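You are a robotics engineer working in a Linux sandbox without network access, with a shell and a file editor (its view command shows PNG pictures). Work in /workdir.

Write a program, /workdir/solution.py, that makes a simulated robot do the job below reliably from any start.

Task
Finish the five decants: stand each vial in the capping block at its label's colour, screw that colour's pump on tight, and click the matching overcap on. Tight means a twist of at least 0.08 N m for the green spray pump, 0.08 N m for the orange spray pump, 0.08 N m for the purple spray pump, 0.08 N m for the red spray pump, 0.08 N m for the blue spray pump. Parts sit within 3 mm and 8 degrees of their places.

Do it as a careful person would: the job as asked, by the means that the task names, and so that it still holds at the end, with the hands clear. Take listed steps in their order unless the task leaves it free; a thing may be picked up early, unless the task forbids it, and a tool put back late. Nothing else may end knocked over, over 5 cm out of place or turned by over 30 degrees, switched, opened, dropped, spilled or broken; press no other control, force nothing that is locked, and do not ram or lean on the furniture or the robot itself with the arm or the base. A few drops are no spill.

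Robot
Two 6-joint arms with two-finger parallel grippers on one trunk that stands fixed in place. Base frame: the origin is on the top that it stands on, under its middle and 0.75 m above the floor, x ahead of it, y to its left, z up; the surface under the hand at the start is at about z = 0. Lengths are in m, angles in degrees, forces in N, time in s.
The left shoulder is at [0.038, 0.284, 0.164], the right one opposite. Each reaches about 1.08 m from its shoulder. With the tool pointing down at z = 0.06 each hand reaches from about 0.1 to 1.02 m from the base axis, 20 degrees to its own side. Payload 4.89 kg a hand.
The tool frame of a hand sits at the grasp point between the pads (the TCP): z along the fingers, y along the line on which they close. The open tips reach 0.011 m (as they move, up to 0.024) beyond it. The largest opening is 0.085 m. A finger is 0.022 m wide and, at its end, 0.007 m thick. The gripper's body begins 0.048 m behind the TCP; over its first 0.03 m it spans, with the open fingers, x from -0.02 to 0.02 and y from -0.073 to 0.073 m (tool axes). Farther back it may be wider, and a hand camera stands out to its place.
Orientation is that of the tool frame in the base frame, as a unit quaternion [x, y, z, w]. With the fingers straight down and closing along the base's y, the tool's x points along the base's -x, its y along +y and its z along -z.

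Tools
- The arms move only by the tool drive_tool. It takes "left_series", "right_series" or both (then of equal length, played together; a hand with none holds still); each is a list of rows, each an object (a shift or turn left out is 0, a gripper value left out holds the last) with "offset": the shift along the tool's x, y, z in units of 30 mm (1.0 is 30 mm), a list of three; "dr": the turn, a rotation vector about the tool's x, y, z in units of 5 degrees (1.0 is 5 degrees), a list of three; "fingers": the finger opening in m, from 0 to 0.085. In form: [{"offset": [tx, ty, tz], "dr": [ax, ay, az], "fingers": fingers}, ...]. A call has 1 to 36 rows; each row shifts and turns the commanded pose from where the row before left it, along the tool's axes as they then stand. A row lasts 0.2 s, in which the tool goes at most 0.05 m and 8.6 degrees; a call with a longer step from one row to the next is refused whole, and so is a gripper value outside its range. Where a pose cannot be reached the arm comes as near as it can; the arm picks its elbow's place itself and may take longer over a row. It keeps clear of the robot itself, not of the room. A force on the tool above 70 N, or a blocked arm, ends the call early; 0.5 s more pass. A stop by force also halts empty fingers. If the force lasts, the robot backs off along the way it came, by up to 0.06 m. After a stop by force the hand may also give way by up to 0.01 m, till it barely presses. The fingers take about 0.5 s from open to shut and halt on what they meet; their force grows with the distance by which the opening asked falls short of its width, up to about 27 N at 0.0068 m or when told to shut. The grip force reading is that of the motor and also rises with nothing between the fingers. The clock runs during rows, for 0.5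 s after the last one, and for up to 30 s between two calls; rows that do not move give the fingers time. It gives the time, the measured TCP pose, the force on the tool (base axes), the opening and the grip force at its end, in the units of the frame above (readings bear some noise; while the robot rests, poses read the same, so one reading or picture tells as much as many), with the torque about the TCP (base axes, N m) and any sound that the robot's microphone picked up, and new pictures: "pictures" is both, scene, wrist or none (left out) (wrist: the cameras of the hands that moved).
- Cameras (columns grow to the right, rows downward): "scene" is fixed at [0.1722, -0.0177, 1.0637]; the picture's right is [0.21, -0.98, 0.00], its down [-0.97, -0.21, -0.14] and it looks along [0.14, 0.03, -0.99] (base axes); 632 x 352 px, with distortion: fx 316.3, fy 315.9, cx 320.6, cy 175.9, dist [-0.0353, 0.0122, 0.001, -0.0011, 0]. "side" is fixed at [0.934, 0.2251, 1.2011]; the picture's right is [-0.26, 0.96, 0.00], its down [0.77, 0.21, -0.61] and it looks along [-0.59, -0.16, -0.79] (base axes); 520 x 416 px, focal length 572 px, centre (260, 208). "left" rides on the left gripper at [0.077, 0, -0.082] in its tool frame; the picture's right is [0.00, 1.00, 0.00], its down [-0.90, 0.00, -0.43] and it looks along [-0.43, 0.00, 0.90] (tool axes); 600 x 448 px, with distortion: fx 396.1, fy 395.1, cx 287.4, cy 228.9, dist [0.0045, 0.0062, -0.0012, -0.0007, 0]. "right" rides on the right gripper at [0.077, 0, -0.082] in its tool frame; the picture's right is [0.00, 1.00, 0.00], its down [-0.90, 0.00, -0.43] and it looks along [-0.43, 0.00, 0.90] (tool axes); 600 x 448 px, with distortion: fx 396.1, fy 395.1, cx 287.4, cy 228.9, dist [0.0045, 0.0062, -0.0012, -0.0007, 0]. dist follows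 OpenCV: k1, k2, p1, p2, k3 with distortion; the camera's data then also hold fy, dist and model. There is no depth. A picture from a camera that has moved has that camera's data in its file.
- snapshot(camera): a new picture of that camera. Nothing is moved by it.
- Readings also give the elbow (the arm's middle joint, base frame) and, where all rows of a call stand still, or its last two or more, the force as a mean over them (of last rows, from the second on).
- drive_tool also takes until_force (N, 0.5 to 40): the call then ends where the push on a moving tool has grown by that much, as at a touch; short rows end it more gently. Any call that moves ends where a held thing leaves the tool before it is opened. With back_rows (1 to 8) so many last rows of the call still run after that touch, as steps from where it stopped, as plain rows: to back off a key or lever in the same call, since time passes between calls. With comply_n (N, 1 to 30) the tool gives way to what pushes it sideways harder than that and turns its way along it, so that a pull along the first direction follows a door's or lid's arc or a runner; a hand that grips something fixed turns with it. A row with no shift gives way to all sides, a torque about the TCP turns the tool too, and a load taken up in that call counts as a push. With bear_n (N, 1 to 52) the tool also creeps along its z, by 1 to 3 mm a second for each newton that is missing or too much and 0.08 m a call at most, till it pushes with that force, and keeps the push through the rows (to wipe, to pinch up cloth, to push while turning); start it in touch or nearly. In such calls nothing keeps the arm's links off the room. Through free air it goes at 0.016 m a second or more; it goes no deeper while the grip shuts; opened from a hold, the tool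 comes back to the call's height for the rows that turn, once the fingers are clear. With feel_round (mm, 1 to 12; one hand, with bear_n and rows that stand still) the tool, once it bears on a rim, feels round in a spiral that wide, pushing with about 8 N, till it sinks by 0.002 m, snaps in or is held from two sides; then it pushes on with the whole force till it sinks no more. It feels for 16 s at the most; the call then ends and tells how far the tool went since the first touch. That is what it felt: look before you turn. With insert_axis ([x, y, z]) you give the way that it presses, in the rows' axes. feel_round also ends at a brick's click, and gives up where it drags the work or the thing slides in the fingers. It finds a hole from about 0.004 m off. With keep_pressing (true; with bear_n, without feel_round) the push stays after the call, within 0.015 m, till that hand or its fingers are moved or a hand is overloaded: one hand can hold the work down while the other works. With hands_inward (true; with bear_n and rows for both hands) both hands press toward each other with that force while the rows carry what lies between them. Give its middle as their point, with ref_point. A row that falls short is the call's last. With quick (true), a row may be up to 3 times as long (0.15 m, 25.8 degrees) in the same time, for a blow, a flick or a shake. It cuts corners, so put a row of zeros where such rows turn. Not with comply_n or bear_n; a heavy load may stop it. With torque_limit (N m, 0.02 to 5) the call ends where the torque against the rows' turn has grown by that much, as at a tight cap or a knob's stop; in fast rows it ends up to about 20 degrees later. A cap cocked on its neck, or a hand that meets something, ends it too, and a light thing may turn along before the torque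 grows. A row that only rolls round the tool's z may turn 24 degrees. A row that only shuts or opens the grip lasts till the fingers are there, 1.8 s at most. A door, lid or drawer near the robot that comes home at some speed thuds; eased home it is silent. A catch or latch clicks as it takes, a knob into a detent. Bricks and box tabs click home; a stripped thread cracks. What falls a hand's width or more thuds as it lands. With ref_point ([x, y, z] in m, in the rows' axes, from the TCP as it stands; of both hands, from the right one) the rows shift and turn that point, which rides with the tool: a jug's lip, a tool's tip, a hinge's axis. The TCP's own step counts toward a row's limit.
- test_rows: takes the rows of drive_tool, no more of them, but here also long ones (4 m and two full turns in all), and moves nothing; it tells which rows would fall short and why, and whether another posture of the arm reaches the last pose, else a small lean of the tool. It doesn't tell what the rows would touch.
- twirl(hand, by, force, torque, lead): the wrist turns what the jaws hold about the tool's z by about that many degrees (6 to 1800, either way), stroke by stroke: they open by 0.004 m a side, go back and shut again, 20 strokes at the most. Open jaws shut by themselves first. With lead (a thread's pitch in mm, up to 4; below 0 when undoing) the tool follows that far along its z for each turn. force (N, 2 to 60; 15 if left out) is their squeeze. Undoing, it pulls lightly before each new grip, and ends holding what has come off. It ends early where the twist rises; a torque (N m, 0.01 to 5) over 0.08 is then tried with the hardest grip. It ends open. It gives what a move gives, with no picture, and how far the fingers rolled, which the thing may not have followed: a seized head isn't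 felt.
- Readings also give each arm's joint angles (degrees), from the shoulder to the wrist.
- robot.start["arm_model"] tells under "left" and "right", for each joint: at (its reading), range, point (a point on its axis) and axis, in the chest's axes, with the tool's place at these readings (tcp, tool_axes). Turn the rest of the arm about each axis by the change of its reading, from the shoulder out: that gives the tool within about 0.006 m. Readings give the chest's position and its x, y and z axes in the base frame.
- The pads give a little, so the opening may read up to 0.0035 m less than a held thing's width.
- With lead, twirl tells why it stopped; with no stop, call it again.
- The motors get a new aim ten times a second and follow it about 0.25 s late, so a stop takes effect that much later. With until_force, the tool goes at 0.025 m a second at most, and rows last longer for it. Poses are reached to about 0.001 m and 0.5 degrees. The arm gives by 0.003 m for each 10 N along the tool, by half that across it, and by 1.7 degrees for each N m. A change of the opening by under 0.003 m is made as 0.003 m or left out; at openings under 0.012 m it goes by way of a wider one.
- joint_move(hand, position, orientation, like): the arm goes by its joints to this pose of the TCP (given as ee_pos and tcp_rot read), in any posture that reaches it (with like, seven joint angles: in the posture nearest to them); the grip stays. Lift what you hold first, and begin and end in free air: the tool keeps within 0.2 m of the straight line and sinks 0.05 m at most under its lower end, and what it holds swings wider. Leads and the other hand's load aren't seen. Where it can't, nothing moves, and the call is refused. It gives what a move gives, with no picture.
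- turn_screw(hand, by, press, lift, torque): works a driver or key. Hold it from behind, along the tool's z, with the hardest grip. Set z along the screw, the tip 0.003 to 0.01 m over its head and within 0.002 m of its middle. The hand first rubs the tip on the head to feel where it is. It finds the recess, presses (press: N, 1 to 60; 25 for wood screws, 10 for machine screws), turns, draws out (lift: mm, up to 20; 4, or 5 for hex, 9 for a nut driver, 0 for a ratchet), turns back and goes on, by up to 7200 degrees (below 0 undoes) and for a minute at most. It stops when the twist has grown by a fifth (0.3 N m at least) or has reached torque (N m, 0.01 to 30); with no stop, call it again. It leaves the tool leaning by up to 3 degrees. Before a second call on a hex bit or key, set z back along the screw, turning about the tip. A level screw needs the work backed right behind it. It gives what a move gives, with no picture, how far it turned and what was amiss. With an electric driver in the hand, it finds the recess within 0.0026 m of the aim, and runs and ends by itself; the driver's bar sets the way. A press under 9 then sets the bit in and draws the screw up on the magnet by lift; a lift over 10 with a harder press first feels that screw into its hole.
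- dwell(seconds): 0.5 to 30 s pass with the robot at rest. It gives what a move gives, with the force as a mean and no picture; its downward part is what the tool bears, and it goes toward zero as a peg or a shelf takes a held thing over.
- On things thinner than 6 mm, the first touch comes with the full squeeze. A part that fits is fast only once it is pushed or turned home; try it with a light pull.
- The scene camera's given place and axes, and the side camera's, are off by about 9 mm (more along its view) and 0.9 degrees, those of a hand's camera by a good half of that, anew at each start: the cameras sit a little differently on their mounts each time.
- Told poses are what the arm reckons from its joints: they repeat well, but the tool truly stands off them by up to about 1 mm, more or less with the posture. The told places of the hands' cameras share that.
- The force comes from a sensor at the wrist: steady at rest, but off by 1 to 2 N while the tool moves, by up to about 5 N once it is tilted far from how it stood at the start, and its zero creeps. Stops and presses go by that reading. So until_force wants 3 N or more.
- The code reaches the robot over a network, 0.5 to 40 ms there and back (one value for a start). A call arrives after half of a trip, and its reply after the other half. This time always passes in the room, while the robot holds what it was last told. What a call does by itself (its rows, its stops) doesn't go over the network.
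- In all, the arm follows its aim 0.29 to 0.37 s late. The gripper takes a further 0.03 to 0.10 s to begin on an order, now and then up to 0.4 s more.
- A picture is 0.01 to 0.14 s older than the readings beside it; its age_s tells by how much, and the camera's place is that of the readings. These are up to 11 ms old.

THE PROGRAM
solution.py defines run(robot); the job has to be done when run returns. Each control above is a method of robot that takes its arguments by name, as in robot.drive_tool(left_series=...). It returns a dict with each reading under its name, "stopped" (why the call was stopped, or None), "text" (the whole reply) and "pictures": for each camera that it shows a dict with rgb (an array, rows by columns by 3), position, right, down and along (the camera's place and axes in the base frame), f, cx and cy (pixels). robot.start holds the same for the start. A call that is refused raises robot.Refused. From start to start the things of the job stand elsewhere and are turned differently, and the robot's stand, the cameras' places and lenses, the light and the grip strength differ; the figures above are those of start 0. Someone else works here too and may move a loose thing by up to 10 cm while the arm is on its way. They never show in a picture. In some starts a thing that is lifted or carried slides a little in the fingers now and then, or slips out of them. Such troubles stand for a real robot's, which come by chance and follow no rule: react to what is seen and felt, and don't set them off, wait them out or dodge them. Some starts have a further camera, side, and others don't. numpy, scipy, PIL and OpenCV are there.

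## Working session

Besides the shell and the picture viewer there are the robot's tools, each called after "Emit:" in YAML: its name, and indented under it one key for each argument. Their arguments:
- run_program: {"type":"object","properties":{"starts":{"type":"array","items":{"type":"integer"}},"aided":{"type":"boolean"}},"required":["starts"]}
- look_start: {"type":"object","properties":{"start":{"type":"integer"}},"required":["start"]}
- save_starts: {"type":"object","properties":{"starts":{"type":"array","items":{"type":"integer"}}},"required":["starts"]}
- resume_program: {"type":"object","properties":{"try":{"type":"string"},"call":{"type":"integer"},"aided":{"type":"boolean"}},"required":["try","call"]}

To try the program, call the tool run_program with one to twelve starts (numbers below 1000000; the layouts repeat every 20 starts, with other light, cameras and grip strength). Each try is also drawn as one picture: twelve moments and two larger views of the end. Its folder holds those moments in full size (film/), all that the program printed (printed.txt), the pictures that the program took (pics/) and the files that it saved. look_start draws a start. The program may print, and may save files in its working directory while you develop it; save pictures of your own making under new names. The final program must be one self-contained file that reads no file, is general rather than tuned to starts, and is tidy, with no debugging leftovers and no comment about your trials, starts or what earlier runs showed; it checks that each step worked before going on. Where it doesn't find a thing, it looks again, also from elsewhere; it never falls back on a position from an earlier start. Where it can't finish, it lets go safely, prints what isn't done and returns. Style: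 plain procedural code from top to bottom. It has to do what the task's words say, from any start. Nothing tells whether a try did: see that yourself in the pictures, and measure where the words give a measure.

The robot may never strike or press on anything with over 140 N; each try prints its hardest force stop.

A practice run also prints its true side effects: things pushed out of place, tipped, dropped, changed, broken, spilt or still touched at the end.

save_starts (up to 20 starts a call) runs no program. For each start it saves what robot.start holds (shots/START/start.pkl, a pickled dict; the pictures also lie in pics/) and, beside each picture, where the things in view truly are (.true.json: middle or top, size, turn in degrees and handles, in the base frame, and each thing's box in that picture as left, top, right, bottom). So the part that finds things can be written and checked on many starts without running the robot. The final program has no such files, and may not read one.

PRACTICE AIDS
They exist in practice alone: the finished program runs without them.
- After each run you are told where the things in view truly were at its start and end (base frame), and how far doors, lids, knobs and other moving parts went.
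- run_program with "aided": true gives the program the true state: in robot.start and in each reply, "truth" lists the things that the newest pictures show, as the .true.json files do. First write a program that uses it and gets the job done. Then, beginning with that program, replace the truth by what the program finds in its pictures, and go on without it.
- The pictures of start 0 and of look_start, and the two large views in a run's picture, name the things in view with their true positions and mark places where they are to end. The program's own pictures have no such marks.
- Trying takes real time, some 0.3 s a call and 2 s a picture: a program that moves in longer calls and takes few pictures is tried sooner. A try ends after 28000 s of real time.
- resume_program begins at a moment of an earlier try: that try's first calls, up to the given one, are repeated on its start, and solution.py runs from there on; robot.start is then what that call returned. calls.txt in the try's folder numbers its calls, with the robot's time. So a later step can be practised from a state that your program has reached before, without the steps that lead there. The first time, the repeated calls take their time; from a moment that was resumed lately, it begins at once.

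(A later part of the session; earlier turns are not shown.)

Emit:
run_program:
  starts: [200,201,202,203,204,205,206,207,208,209,210,211]

```text
start 200: the program ran to its end; ended at 797 s after 639 calls; force stops 0; side effects: none; picture: runs/033_start200/film.png
truly, at the start (base frame, m): capping block middle [0.195, 0.111, 0.016], turned 119.0 degrees; citrus decant vial middle [0.28, 0.434, 0.034], turned -89.0 degrees; amber decant vial middle [0.233, 0.352, 0.034], turned -89.0 degrees; violet decant vial middle [0.281, 0.326, 0.034], turned -89.0 degrees; cedar decant vial middle [0.281, 0.38, 0.034], turned -89.0 degrees; marine decant vial middle [0.232, 0.406, 0.034], turned -89.0 degrees; green spray pump middle [0.285, -0.113, 0.036], turned -94.0 degrees; green overcap middle [0.233, -0.147, 0.034], turned -94.0 degrees; orange spray pump middle [0.28, -0.187, 0.036], turned -94.0 degrees; orange overcap middle [0.24, -0.036, 0.034], turned -94.0 degrees; purple spray pump middle [0.289, -0.039, 0.036], turned -94.0 degrees; purple overcap middle [0.23, -0.184, 0.034], turned -94.0 degrees; red spray pump middle [0.282, -0.15, 0.036], turned -94.0 degrees; red overcap middle [0.237, -0.073, 0.034], turned -94.0 degrees; blue spray pump middle [0.287, -0.076, 0.036], turned -94.0 degrees; blue overcap middle [0.235, -0.11, 0.034], turned -94.0 degrees
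truly, at the end (base frame, m): capping block middle [0.195, 0.111, 0.016], turned 119.0 degrees; citrus decant vial middle [0.237, 0.036, 0.04], turned -153.0 degrees; amber decant vial middle [0.216, 0.074, 0.04], turned -63.0 degrees; violet decant vial middle [0.195, 0.111, 0.04], turned 27.0 degrees; cedar decant vial middle [0.174, 0.148, 0.04], turned 27.0 degrees; marine decant vial middle [0.153, 0.186, 0.04], turned -63.0 degrees; green spray pump middle [0.237, 0.036, 0.056], turned -25.0 degrees; green overcap middle [0.237, 0.036, 0.073], turned 27.0 degrees; orange spray pump middle [0.216, 0.074, 0.056], turned 59.0 degrees; orange overcap middle [0.217, 0.074, 0.074], turned -80.0 degrees; purple spray pump middle [0.195, 0.111, 0.056], turned -27.0 degrees; purple overcap middle [0.195, 0.111, 0.073], turned 65.0 degrees; red spray pump middle [0.174, 0.148, 0.056], turned -29.0 degrees; red overcap middle [0.174, 0.148, 0.073], turned -59.0 degrees; blue spray pump middle [0.153, 0.186, 0.056], turned -38.0 degrees; blue overcap middle [0.153, 0.186, 0.073], turned -70.0 degrees
All five decants are finished.

start 201: the program ran to its end; ended at 779 s after 639 calls; force stops 0; side effects: none; picture: runs/033_start201/film.png
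truly, at the start (base frame, m): capping block middle [0.193, 0.03, 0.016], turned -28.0 degrees; citrus decant vial middle [0.316, 0.367, 0.034], turned -90.0 degrees; amber decant vial middle [0.269, 0.286, 0.034], turned -90.0 degrees; violet decant vial middle [0.317, 0.259, 0.034], turned -90.0 degrees; cedar decant vial middle [0.317, 0.313, 0.034], turned -90.0 degrees; marine decant vial middle [0.268, 0.34, 0.034], turned -90.0 degrees; green spray pump middle [0.256, -0.161, 0.036], turned -90.0 degrees; green overcap middle [0.206, -0.198, 0.034], turned -90.0 degrees; orange spray pump middle [0.256, -0.235, 0.036], turned -90.0 degrees; orange overcap middle [0.206, -0.087, 0.034], turned -90.0 degrees; purple spray pump middle [0.256, -0.087, 0.036], turned -90.0 degrees; purple overcap middle [0.206, -0.235, 0.034], turned -90.0 degrees; red spray pump middle [0.256, -0.198, 0.036], turned -90.0 degrees; red overcap middle [0.206, -0.124, 0.034], turned -90.0 degrees; blue spray pump middle [0.256, -0.124, 0.036], turned -90.0 degrees; blue overcap middle [0.206, -0.161, 0.034], turned -90.0 degrees
truly, at the end (base frame, m): capping block middle [0.194, 0.03, 0.016], turned -28.0 degrees; citrus decant vial middle [0.118, 0.071, 0.04], turned -121.0 degrees; amber decant vial middle [0.156, 0.05, 0.04], turned 149.0 degrees; violet decant vial middle [0.194, 0.03, 0.04], turned -121.0 degrees; cedar decant vial middle [0.232, 0.009, 0.04], turned -121.0 degrees; marine decant vial middle [0.27, -0.011, 0.04], turned 149.0 degrees; green spray pump middle [0.118, 0.071, 0.056], turned -71.0 degrees; green overcap middle [0.118, 0.071, 0.074], turned 34.0 degrees; orange spray pump middle [0.156, 0.05, 0.056], turned 88.0 degrees; orange overcap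 middle [0.156, 0.05, 0.073], turned -95.0 degrees; purple spray pump middle [0.194, 0.03, 0.056], turned -83.0 degrees; purple overcap middle [0.194, 0.03, 0.073], turned 60.0 degrees; red spray pump middle [0.232, 0.009, 0.056], turned 38.0 degrees; red overcap middle [0.232, 0.009, 0.073], turned -83.0 degrees; blue spray pump middle [0.27, -0.011, 0.056], turned -79.0 degrees; blue overcap middle [0.27, -0.011, 0.073], turned -81.0 degrees
All five decants are finished.

start 202: the program ran to its end; ended at 828 s after 644 calls; force stops 0; side effects: none; picture: runs/033_start202/film.png
truly, at the start (base frame, m): capping block middle [0.236, 0.089, 0.016], turned -102.0 degrees; citrus decant vial middle [0.251, 0.358, 0.034], turned -108.0 degrees; amber decant vial middle [0.181, 0.295, 0.034], turned -108.0 degrees; violet decant vial middle [0.218, 0.255, 0.034], turned -108.0 degrees; cedar decant vial middle [0.235, 0.306, 0.034], turned -108.0 degrees; marine decant vial middle [0.197, 0.347, 0.034], turned -108.0 degrees; green spray pump middle [0.305, -0.161, 0.036], turned -85.0 degrees; green overcap middle [0.259, -0.202, 0.034], turned -85.0 degrees; orange spray pump middle [0.311, -0.235, 0.036], turned -85.0 degrees; orange overcap middle [0.25, -0.092, 0.034], turned -85.0 degrees; purple spray pump middle [0.299, -0.087, 0.036], turned -85.0 degrees; purple overcap middle [0.262, -0.239, 0.034], turned -85.0 degrees; red spray pump middle [0.308, -0.198, 0.036], turned -85.0 degrees; red overcap middle [0.253, -0.128, 0.034], turned -85.0 degrees; blue spray pump middle [0.302, -0.124, 0.036], turned -85.0 degrees; blue overcap middle [0.256, -0.165, 0.034], turned -85.0 degrees
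truly, at the end (base frame, m): capping block middle [0.235, 0.089, 0.016], turned -102.0 degrees; citrus decant vial middle [0.253, 0.173, 0.04], turned -105.0 degrees; amber decant vial middle [0.244, 0.131, 0.04], turned -105.0 degrees; violet decant vial middle [0.235, 0.089, 0.04], turned -105.0 degrees; cedar decant vial middle [0.226, 0.047, 0.04], turned -105.0 degrees; marine decant vial middle [0.218, 0.005, 0.04], turned -105.0 degrees; green spray pump middle [0.253, 0.173, 0.056], turned -30.0 degrees; green overcap middle [0.253, 0.173, 0.073], turned 28.0 degrees; orange spray pump middle [0.244, 0.131, 0.056], turned 71.0 degrees; orange overcap middle [0.244, 0.131, 0.073], turned -77.0 degrees; purple spray pump middle [0.235, 0.089, 0.056], turned -2.0 degrees; purple overcap middle [0.235, 0.089, 0.073], turned 61.0 degrees; red spray pump middle [0.226, 0.047, 0.056], turned -29.0 degrees; red overcap middle [0.226, 0.047, 0.073], turned -83.0 degrees; blue spray pump middle [0.218, 0.005, 0.056], turned -46.0 degrees; blue overcap middle [0.218, 0.005, 0.073], turned -79.0 degrees
All five decants are finished.

start 203: the program ran to its end; ended at 867 s after 672 calls; force stops 0; side effects: none; picture: runs/033_start203/film.png
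truly, at the start (base frame, m): capping block middle [0.232, 0.091, 0.016], turned -97.0 degrees; citrus decant vial middle [0.331, 0.363, 0.034], turned -94.0 degrees; amber decant vial middle [0.278, 0.285, 0.034], turned -94.0 degrees; violet decant vial middle [0.324, 0.255, 0.034], turned -94.0 degrees; cedar decant vial middle [0.328, 0.309, 0.034], turned -94.0 degrees; marine decant vial middle [0.198, 0.294, 0.028], turned 63.0 degrees; green spray pump middle [0.28, -0.139, 0.036], turned -74.0 degrees; green overcap middle [0.242, -0.189, 0.034], turned -74.0 degrees; orange spray pump middle [0.3, -0.211, 0.036], turned -74.0 degrees; orange overcap middle [0.211, -0.082, 0.034], turned -74.0 degrees; purple spray pump middle [0.259, -0.068, 0.036], turned -74.0 degrees; purple overcap middle [0.252, -0.224, 0.034], turned -74.0 degrees; red spray pump middle [0.29, -0.175, 0.036], turned -74.0 degrees; red overcap middle [0.221, -0.118, 0.034], turned -74.0 degrees; blue spray pump middle [0.269, -0.104, 0.036], turned -74.0 degrees; blue overcap middle [0.232, -0.153, 0.034], turned -74.0 degrees
truly, at the end (base frame, m): capping block middle [0.233, 0.091, 0.016], turned -97.0 degrees; citrus decant vial middle [0.244, 0.177, 0.04], turned -97.0 degrees; amber decant vial middle [0.238, 0.134, 0.04], turned -99.0 degrees; violet decant vial middle [0.233, 0.091, 0.04], turned -9.0 degrees; cedar decant vial middle [0.228, 0.048, 0.04], turned -9.0 degrees; marine decant vial middle [0.223, 0.005, 0.04], turned 80.0 degrees; green spray pump middle [0.244, 0.177, 0.056], turned -71.0 degrees; green overcap middle [0.244, 0.177, 0.073], turned 50.0 degrees; orange spray pump middle [0.238, 0.134, 0.056], turned 75.0 degrees; orange overcap middle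 [0.238, 0.134, 0.073], turned -95.0 degrees; purple spray pump middle [0.233, 0.091, 0.056], turned -74.0 degrees; purple overcap middle [0.233, 0.091, 0.073], turned 75.0 degrees; red spray pump middle [0.228, 0.048, 0.056], turned -17.0 degrees; red overcap middle [0.228, 0.048, 0.073], turned -73.0 degrees; blue spray pump middle [0.223, 0.005, 0.056], turned -76.0 degrees; blue overcap middle [0.223, 0.005, 0.073], turned -62.0 degrees
All five decants are finished.

start 204: the program ran to its end; ended at 854 s after 669 calls; force stops 0; side effects: none; picture: runs/033_start204/film.png
truly, at the start (base frame, m): capping block middle [0.202, 0.043, 0.016], turned -148.0 degrees; citrus decant vial middle [0.309, 0.393, 0.028], turned -170.0 degrees; amber decant vial middle [0.197, 0.267, 0.034], turned -96.0 degrees; violet decant vial middle [0.242, 0.235, 0.034], turned -96.0 degrees; cedar decant vial middle [0.248, 0.289, 0.034], turned -96.0 degrees; marine decant vial middle [0.203, 0.321, 0.034], turned -96.0 degrees; green spray pump middle [0.259, -0.159, 0.036], turned -92.0 degrees; green overcap middle [0.208, -0.195, 0.034], turned -92.0 degrees; orange spray pump middle [0.256, -0.233, 0.036], turned -92.0 degrees; orange overcap middle [0.211, -0.084, 0.034], turned -92.0 degrees; purple spray pump middle [0.261, -0.085, 0.036], turned -92.0 degrees; purple overcap middle [0.206, -0.232, 0.034], turned -92.0 degrees; red spray pump middle [0.258, -0.196, 0.036], turned -92.0 degrees; red overcap middle [0.21, -0.121, 0.034], turned -92.0 degrees; blue spray pump middle [0.26, -0.122, 0.036], turned -92.0 degrees; blue overcap middle [0.209, -0.158, 0.034], turned -92.0 degrees
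truly, at the end (base frame, m): capping block middle [0.203, 0.042, 0.016], turned -148.0 degrees; citrus decant vial middle [0.276, 0.087, 0.04], turned 119.0 degrees; amber decant vial middle [0.24, 0.065, 0.04], turned -151.0 degrees; violet decant vial middle [0.203, 0.042, 0.04], turned -151.0 degrees; cedar decant vial middle [0.167, 0.019, 0.04], turned -61.0 degrees; marine decant vial middle [0.13, -0.003, 0.04], turned -151.0 degrees; green spray pump middle [0.276, 0.087, 0.056], turned -63.0 degrees; green overcap middle [0.276, 0.087, 0.073], turned 30.0 degrees; orange spray pump middle [0.24, 0.065, 0.056], turned 65.0 degrees; orange overcap middle [0.24, 0.065, 0.073], turned -90.0 degrees; purple spray pump middle [0.203, 0.042, 0.056], turned -85.0 degrees; purple overcap middle [0.203, 0.042, 0.073], turned 68.0 degrees; red spray pump middle [0.167, 0.019, 0.056], turned 35.0 degrees; red overcap middle [0.167, 0.019, 0.073], turned -92.0 degrees; blue spray pump middle [0.13, -0.003, 0.056], turned -80.0 degrees; blue overcap middle [0.13, -0.003, 0.074], turned -71.0 degrees
All five decants are finished.

start 205: the program ran to its end; ended at 834 s after 641 calls; force stops 0; side effects: none; picture: runs/033_start205/film.png
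truly, at the start (base frame, m): capping block middle [0.215, 0.059, 0.016], turned 157.0 degrees; citrus decant vial middle [0.267, 0.37, 0.034], turned -65.0 degrees; amber decant vial middle [0.258, 0.276, 0.034], turned -65.0 degrees; violet decant vial middle [0.313, 0.272, 0.034], turned -65.0 degrees; cedar decant vial middle [0.29, 0.321, 0.034], turned -65.0 degrees; marine decant vial middle [0.235, 0.325, 0.034], turned -65.0 degrees; green spray pump middle [0.253, -0.146, 0.036], turned -82.0 degrees; green overcap middle [0.209, -0.189, 0.034], turned -82.0 degrees; orange spray pump middle [0.263, -0.219, 0.036], turned -82.0 degrees; orange overcap middle [0.194, -0.079, 0.034], turned -82.0 degrees; purple spray pump middle [0.243, -0.073, 0.036], turned -82.0 degrees; purple overcap middle [0.213, -0.226, 0.034], turned -82.0 degrees; red spray pump middle [0.258, -0.183, 0.036], turned -82.0 degrees; red overcap middle [0.199, -0.116, 0.034], turned -82.0 degrees; blue spray pump middle [0.248, -0.109, 0.036], turned -82.0 degrees; blue overcap middle [0.204, -0.153, 0.034], turned -82.0 degrees
truly, at the end (base frame, m): capping block middle [0.215, 0.059, 0.016], turned 157.0 degrees; citrus decant vial middle [0.294, 0.025, 0.04], turned 155.0 degrees; amber decant vial middle [0.255, 0.042, 0.04], turned -115.0 degrees; violet decant vial middle [0.215, 0.059, 0.04], turned -116.0 degrees; cedar decant vial middle [0.175, 0.076, 0.04], turned -116.0 degrees; marine decant vial middle [0.136, 0.092, 0.04], turned -115.0 degrees; green spray pump middle [0.294, 0.025, 0.056], turned -96.0 degrees; green overcap middle [0.294, 0.025, 0.073], turned 31.0 degrees; orange spray pump middle [0.255, 0.042, 0.056], turned 57.0 degrees; orange overcap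 middle [0.255, 0.042, 0.073], turned -98.0 degrees; purple spray pump middle [0.215, 0.059, 0.056], turned -77.0 degrees; purple overcap middle [0.215, 0.059, 0.073], turned 44.0 degrees; red spray pump middle [0.175, 0.076, 0.056], turned 21.0 degrees; red overcap middle [0.175, 0.076, 0.073], turned -65.0 degrees; blue spray pump middle [0.136, 0.092, 0.056], turned -83.0 degrees; blue overcap middle [0.136, 0.092, 0.073], turned -88.0 degrees
All five decants are finished.

start 206: the program ran to its end; ended at 817 s after 646 calls; force stops 0; side effects: none; picture: runs/033_start206/film.png
truly, at the start (base frame, m): capping block middle [0.204, 0.115, 0.016], turned 66.0 degrees; citrus decant vial middle [0.281, 0.393, 0.034], turned -100.0 degrees; amber decant vial middle [0.219, 0.322, 0.034], turned -100.0 degrees; violet decant vial middle [0.262, 0.287, 0.034], turned -100.0 degrees; cedar decant vial middle [0.271, 0.34, 0.034], turned -100.0 degrees; marine decant vial middle [0.229, 0.375, 0.034], turned -100.0 degrees; green spray pump middle [0.284, -0.11, 0.036], turned -90.0 degrees; green overcap middle [0.235, -0.147, 0.034], turned -90.0 degrees; orange spray pump middle [0.285, -0.184, 0.036], turned -90.0 degrees; orange overcap middle [0.234, -0.036, 0.034], turned -90.0 degrees; purple spray pump middle [0.284, -0.036, 0.036], turned -90.0 degrees; purple overcap middle [0.235, -0.184, 0.034], turned -90.0 degrees; red spray pump middle [0.285, -0.147, 0.036], turned -90.0 degrees; red overcap middle [0.234, -0.073, 0.034], turned -90.0 degrees; blue spray pump middle [0.284, -0.073, 0.036], turned -90.0 degrees; blue overcap middle [0.234, -0.11, 0.034], turned -90.0 degrees
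truly, at the end (base frame, m): capping block middle [0.203, 0.116, 0.016], turned 65.0 degrees; citrus decant vial middle [0.167, 0.038, 0.04], turned -118.0 degrees; amber decant vial middle [0.185, 0.077, 0.04], turned -118.0 degrees; violet decant vial middle [0.203, 0.116, 0.04], turned -27.0 degrees; cedar decant vial middle [0.221, 0.155, 0.04], turned -28.0 degrees; marine decant vial middle [0.239, 0.194, 0.04], turned -118.0 degrees; green spray pump middle [0.167, 0.038, 0.056], turned -34.0 degrees; green overcap middle [0.167, 0.038, 0.074], turned 21.0 degrees; orange spray pump middle [0.185, 0.077, 0.056], turned 59.0 degrees; orange overcap middle [0.185, 0.077, 0.073], turned -100.0 degrees; purple spray pump middle [0.203, 0.116, 0.056], turned -32.0 degrees; purple overcap middle [0.203, 0.116, 0.073], turned 57.0 degrees; red spray pump middle [0.221, 0.155, 0.056], turned -32.0 degrees; red overcap middle [0.221, 0.155, 0.073], turned -94.0 degrees; blue spray pump middle [0.239, 0.194, 0.056], turned -51.0 degrees; blue overcap middle [0.239, 0.194, 0.073], turned -79.0 degrees
All five decants are finished.

start 207: the program ran to its end; ended at 814 s after 642 calls; force stops 0; side effects: none; picture: runs/033_start207/film.png
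truly, at the start (base frame, m): capping block middle [0.21, 0.045, 0.016], turned 22.0 degrees; citrus decant vial middle [0.294, 0.371, 0.034], turned -71.0 degrees; amber decant vial middle [0.275, 0.278, 0.034], turned -71.0 degrees; violet decant vial middle [0.33, 0.269, 0.034], turned -71.0 degrees; cedar decant vial middle [0.312, 0.32, 0.034], turned -71.0 degrees; marine decant vial middle [0.257, 0.329, 0.034], turned -71.0 degrees; green spray pump middle [0.287, -0.153, 0.036], turned -101.0 degrees; green overcap middle [0.231, -0.18, 0.034], turned -101.0 degrees; orange spray pump middle [0.273, -0.226, 0.036], turned -101.0 degrees; orange overcap middle [0.253, -0.071, 0.034], turned -101.0 degrees; purple spray pump middle [0.302, -0.081, 0.036], turned -101.0 degrees; purple overcap middle [0.224, -0.216, 0.034], turned -101.0 degrees; red spray pump middle [0.28, -0.189, 0.036], turned -101.0 degrees; red overcap middle [0.245, -0.107, 0.034], turned -101.0 degrees; blue spray pump middle [0.294, -0.117, 0.036], turned -101.0 degrees; blue overcap middle [0.238, -0.143, 0.034], turned -101.0 degrees
truly, at the end (base frame, m): capping block middle [0.209, 0.043, 0.016], turned 22.0 degrees; citrus decant vial middle [0.129, 0.011, 0.04], turned -161.0 degrees; amber decant vial middle [0.169, 0.027, 0.04], turned -71.0 degrees; violet decant vial middle [0.209, 0.043, 0.04], turned -71.0 degrees; cedar decant vial middle [0.249, 0.059, 0.04], turned -71.0 degrees; marine decant vial middle [0.288, 0.075, 0.04], turned -161.0 degrees; green spray pump middle [0.129, 0.011, 0.056], turned -91.0 degrees; green overcap middle [0.129, 0.011, 0.073], turned 15.0 degrees; orange spray pump middle [0.169, 0.027, 0.056], turned 47.0 degrees; orange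 overcap middle [0.169, 0.027, 0.073], turned -112.0 degrees; purple spray pump middle [0.209, 0.043, 0.056], turned -88.0 degrees; purple overcap middle [0.209, 0.043, 0.073], turned 40.0 degrees; red spray pump middle [0.249, 0.059, 0.056], turned 16.0 degrees; red overcap middle [0.249, 0.059, 0.073], turned -107.0 degrees; blue spray pump middle [0.288, 0.075, 0.056], turned -110.0 degrees; blue overcap middle [0.288, 0.075, 0.073], turned -92.0 degrees
All five decants are finished.

start 208: the program ran to its end; ended at 817 s after 657 calls; force stops 0; side effects: none; picture: runs/033_start208/film.png
truly, at the start (base frame, m): capping block middle [0.197, 0.156, 0.016], turned -160.0 degrees; citrus decant vial middle [0.28, 0.428, 0.034], turned -71.0 degrees; amber decant vial middle [0.261, 0.336, 0.034], turned -71.0 degrees; violet decant vial middle [0.316, 0.326, 0.034], turned -71.0 degrees; cedar decant vial middle [0.298, 0.377, 0.034], turned -71.0 degrees; marine decant vial middle [0.244, 0.387, 0.034], turned -71.0 degrees; green spray pump middle [0.26, -0.038, 0.036], turned -100.0 degrees; green overcap middle [0.204, -0.065, 0.034], turned -100.0 degrees; orange spray pump middle [0.246, -0.111, 0.036], turned -100.0 degrees; orange overcap middle [0.224, 0.044, 0.034], turned -100.0 degrees; purple spray pump middle [0.273, 0.035, 0.036], turned -100.0 degrees; purple overcap middle [0.197, -0.102, 0.034], turned -100.0 degrees; red spray pump middle [0.253, -0.074, 0.036], turned -100.0 degrees; red overcap middle [0.217, 0.007, 0.034], turned -100.0 degrees; blue spray pump middle [0.266, -0.002, 0.036], turned -100.0 degrees; blue overcap middle [0.21, -0.029, 0.034], turned -100.0 degrees
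truly, at the end (base frame, m): capping block middle [0.198, 0.156, 0.016], turned -160.0 degrees; citrus decant vial middle [0.278, 0.185, 0.04], turned -163.0 degrees; amber decant vial middle [0.238, 0.171, 0.04], turned -71.0 degrees; violet decant vial middle [0.198, 0.157, 0.04], turned -73.0 degrees; cedar decant vial middle [0.157, 0.142, 0.04], turned -73.0 degrees; marine decant vial middle [0.117, 0.127, 0.04], turned -163.0 degrees; green spray pump middle [0.278, 0.185, 0.056], turned -91.0 degrees; green overcap middle [0.278, 0.185, 0.073], turned -6.0 degrees; orange spray pump middle [0.238, 0.171, 0.056], turned 45.0 degrees; orange overcap middle [0.238, 0.171, 0.073], turned -100.0 degrees; purple spray pump middle [0.198, 0.157, 0.056], turned -105.0 degrees; purple overcap middle [0.198, 0.157, 0.073], turned 53.0 degrees; red spray pump middle [0.157, 0.142, 0.056], turned 11.0 degrees; red overcap middle [0.157, 0.142, 0.073], turned -109.0 degrees; blue spray pump middle [0.117, 0.127, 0.056], turned -108.0 degrees; blue overcap middle [0.117, 0.127, 0.073], turned -105.0 degrees
All five decants are finished.

start 209: the program ran to its end; ended at 855 s after 649 calls; force stops 0; side effects: none; picture: runs/033_start209/film.png
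truly, at the start (base frame, m): capping block middle [0.249, 0.062, 0.016], turned 121.0 degrees; citrus decant vial middle [0.292, 0.339, 0.034], turned -83.0 degrees; amber decant vial middle [0.254, 0.252, 0.034], turned -83.0 degrees; violet decant vial middle [0.305, 0.232, 0.034], turned -83.0 degrees; cedar decant vial middle [0.299, 0.285, 0.034], turned -83.0 degrees; marine decant vial middle [0.247, 0.306, 0.034], turned -83.0 degrees; green spray pump middle [0.274, -0.157, 0.036], turned -87.0 degrees; green overcap middle [0.226, -0.197, 0.034], turned -87.0 degrees; orange spray pump middle [0.277, -0.231, 0.036], turned -87.0 degrees; orange overcap middle [0.22, -0.086, 0.034], turned -87.0 degrees; purple spray pump middle [0.27, -0.083, 0.036], turned -87.0 degrees; purple overcap middle [0.227, -0.234, 0.034], turned -87.0 degrees; red spray pump middle [0.275, -0.194, 0.036], turned -87.0 degrees; red overcap middle [0.222, -0.123, 0.034], turned -87.0 degrees; blue spray pump middle [0.272, -0.12, 0.036], turned -87.0 degrees; blue overcap middle [0.224, -0.16, 0.034], turned -87.0 degrees
truly, at the end (base frame, m): capping block middle [0.248, 0.059, 0.016], turned 119.0 degrees; citrus decant vial middle [0.29, -0.016, 0.04], turned -154.0 degrees; amber decant vial middle [0.269, 0.021, 0.04], turned 116.0 degrees; violet decant vial middle [0.248, 0.059, 0.04], turned 26.0 degrees; cedar decant vial middle [0.227, 0.096, 0.04], turned 26.0 degrees; marine decant vial middle [0.206, 0.134, 0.04], turned -64.0 degrees; green spray pump middle [0.29, -0.016, 0.056], turned -100.0 degrees; green overcap middle [0.29, -0.016, 0.073], turned -12.0 degrees; orange spray pump middle [0.269, 0.021, 0.056], turned 67.0 degrees; orange overcap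 middle [0.269, 0.021, 0.073], turned -61.0 degrees; purple spray pump middle [0.248, 0.059, 0.056], turned -83.0 degrees; purple overcap middle [0.248, 0.059, 0.073], turned 88.0 degrees; red spray pump middle [0.227, 0.096, 0.056], turned 37.0 degrees; red overcap middle [0.227, 0.096, 0.073], turned -72.0 degrees; blue spray pump middle [0.206, 0.134, 0.056], turned -82.0 degrees; blue overcap middle [0.206, 0.134, 0.073], turned -49.0 degrees
All five decants are finished.

start 210: the program ran to its end; ended at 803 s after 737 calls; force stops 0; side effects: none; picture: runs/033_start210/film.png
truly, at the start (base frame, m): capping block middle [0.247, 0.015, 0.016], turned -127.0 degrees; citrus decant vial middle [0.218, 0.313, 0.034], turned -72.0 degrees; amber decant vial middle [0.198, 0.221, 0.034], turned -72.0 degrees; violet decant vial middle [0.252, 0.21, 0.034], turned -72.0 degrees; cedar decant vial middle [0.235, 0.261, 0.034], turned -72.0 degrees; marine decant vial middle [0.181, 0.272, 0.034], turned -72.0 degrees; green spray pump middle [0.259, -0.214, 0.036], turned -92.0 degrees; green overcap middle [0.208, -0.249, 0.034], turned -92.0 degrees; orange spray pump middle [0.256, -0.288, 0.036], turned -92.0 degrees; orange overcap middle [0.212, -0.138, 0.034], turned -92.0 degrees; purple spray pump middle [0.262, -0.14, 0.036], turned -92.0 degrees; purple overcap middle [0.206, -0.286, 0.034], turned -92.0 degrees; red spray pump middle [0.258, -0.251, 0.036], turned -92.0 degrees; red overcap middle [0.21, -0.175, 0.034], turned -92.0 degrees; blue spray pump middle [0.26, -0.177, 0.036], turned -92.0 degrees; blue overcap middle [0.209, -0.212, 0.034], turned -92.0 degrees
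truly, at the end (base frame, m): capping block middle [0.247, 0.015, 0.016], turned -127.0 degrees; citrus decant vial middle [0.299, 0.084, 0.04], turned 140.0 degrees; amber decant vial middle [0.273, 0.049, 0.04], turned -130.0 degrees; violet decant vial middle [0.247, 0.015, 0.04], turned -130.0 degrees; cedar decant vial middle [0.221, -0.019, 0.04], turned -39.0 degrees; marine decant vial middle [0.196, -0.054, 0.04], turned -129.0 degrees; green spray pump middle [0.299, 0.084, 0.056], turned -123.0 degrees; green overcap middle [0.299, 0.084, 0.073], turned -33.0 degrees; orange spray pump middle [0.273, 0.049, 0.056], turned 44.0 degrees; orange overcap middle [0.273, 0.049, 0.073], turned -77.0 degrees; purple spray pump middle [0.247, 0.015, 0.056], turned -111.0 degrees; purple overcap middle [0.247, 0.015, 0.073], turned -71.0 degrees; red spray pump middle [0.221, -0.019, 0.056], turned 22.0 degrees; red overcap middle [0.221, -0.019, 0.073], turned -93.0 degrees; blue spray pump middle [0.196, -0.054, 0.056], turned -95.0 degrees; blue overcap middle [0.196, -0.054, 0.073], turned -87.0 degrees
All five decants are finished.

start 211: the program ran to its end; ended at 820 s after 641 calls; force stops 0; side effects: none; picture: runs/033_start211/film.png
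truly, at the start (base frame, m): capping block middle [0.198, 0.081, 0.016], turned 108.0 degrees; citrus decant vial middle [0.269, 0.368, 0.034], turned -106.0 degrees; amber decant vial middle [0.2, 0.303, 0.034], turned -106.0 degrees; violet decant vial middle [0.239, 0.264, 0.034], turned -106.0 degrees; cedar decant vial middle [0.254, 0.316, 0.034], turned -106.0 degrees; marine decant vial middle [0.215, 0.355, 0.034], turned -106.0 degrees; green spray pump middle [0.255, -0.147, 0.036], turned -81.0 degrees; green overcap middle [0.211, -0.191, 0.034], turned -81.0 degrees; orange spray pump middle [0.266, -0.22, 0.036], turned -81.0 degrees; orange overcap middle [0.194, -0.081, 0.034], turned -81.0 degrees; purple spray pump middle [0.243, -0.074, 0.036], turned -81.0 degrees; purple overcap middle [0.216, -0.228, 0.034], turned -81.0 degrees; red spray pump middle [0.26, -0.184, 0.036], turned -81.0 degrees; red overcap middle [0.2, -0.118, 0.034], turned -81.0 degrees; blue spray pump middle [0.249, -0.11, 0.036], turned -81.0 degrees; blue overcap middle [0.205, -0.155, 0.034], turned -81.0 degrees
truly, at the end (base frame, m): capping block middle [0.198, 0.079, 0.016], turned 108.0 degrees; citrus decant vial middle [0.225, -0.002, 0.04], turned -165.0 degrees; amber decant vial middle [0.211, 0.039, 0.04], turned -74.0 degrees; violet decant vial middle [0.198, 0.079, 0.04], turned -74.0 degrees; cedar decant vial middle [0.184, 0.12, 0.04], turned 16.0 degrees; marine decant vial middle [0.17, 0.161, 0.04], turned -74.0 degrees; green spray pump middle [0.225, -0.002, 0.056], turned 6.0 degrees; green overcap middle [0.225, -0.002, 0.073], turned 37.0 degrees; orange spray pump middle [0.211, 0.039, 0.056], turned 71.0 degrees; orange overcap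 middle [0.211, 0.039, 0.073], turned -80.0 degrees; purple spray pump middle [0.198, 0.079, 0.056], turned -78.0 degrees; purple overcap middle [0.198, 0.079, 0.073], turned 67.0 degrees; red spray pump middle [0.184, 0.12, 0.056], turned -53.0 degrees; red overcap middle [0.184, 0.12, 0.073], turned -77.0 degrees; blue spray pump middle [0.17, 0.161, 0.056], turned -56.0 degrees; blue overcap middle [0.17, 0.161, 0.073], turned -58.0 degrees
All five decants are finished.
```

```bash
cd /workdir && ls runs/033_start203; head -c 1500 runs/033_start203/calls.txt; echo; grep -il -E 'crack|thud' runs/033_*/calls.txt runs/03[12]_*/log.txt; grep -h -o -E "heard[^']*" runs/03[12]_*/log.txt | sed 's/[0-9.]*//g' | sort | uniq -c
```

```text
calls.txt
film
film.png
pics
printed.txt
solution.py
1 1.3 s drive_tool
2 5.9 s drive_tool
3 5.9 s test_rows
4 10.2 s drive_tool
5 10.2 s snapshot
6 10.4 s test_rows
7 12.4 s drive_tool
8 12.4 s snapshot
9 12.6 s test_rows
10 15.2 s drive_tool
11 15.2 s snapshot
12 15.3 s test_rows
13 15.3 s test_rows
14 18.4 s drive_tool
15 18.4 s snapshot
16 18.4 s test_rows
17 18.4 s test_rows
18 21.1 s drive_tool
19 21.1 s snapshot
20 21.1 s test_rows
21 21.1 s test_rows
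22 23.8 s drive_tool
23 23.8 s snapshot
24 23.8 s test_rows
25 23.8 s test_rows
26 26.4 s drive_tool
27 26.4 s snapshot
28 26.5 s test_rows
29 26.5 s test_rows
30 29.1 s drive_tool
31 29.1 s snapshot
32 29.2 s test_rows
33 29.2 s test_rows
34 31.8 s drive_tool
35 31.8 s snapshot
36 31.9 s test_rows
37 31.9 s test_rows
38 34.9 s drive_tool
39 34.9 s snapshot
40 34.9 s test_rows
41 34.9 s test_rows
42 39.0 s drive_tool
43 39.0 s snapshot
44 40.9 s test_rows
45 43.7 s drive_tool
46 43.7 s snapshot
47 43.8 s test_rows
48 46.6 s drive_tool
49 46.6 s snapshot
50 46.6 s test_rows
51 49.5 s drive_tool
52 49.5 s snapshot
53 49.5 s test_rows
54 52.3 s drive_tool
55 52.4 s snapshot
56 70.0 s test_rows
57 70.0 s test_rows
58 70.0 s test_rows
59 70.0 s test_rows
60 70.0 s test_rows
61 73.4 s drive_tool
62 73.5 s snapshot
63 73.5 s test_rows
64 76.3 s drive_tool
65 76.3 s snapshot
66 76.3 s test_rows
67 79.2 s drive_tool
68 79.2 s snapshot
69 84.3 s test_rows
70 84.3 s test_rows
71 84.3 s test_rows
72 84.3 s test_rows
73 84.4 s test_rows
74 88.2 s drive_tool
75 88.2 s snapshot
76 89.3 s 
     70 heard: snap
```

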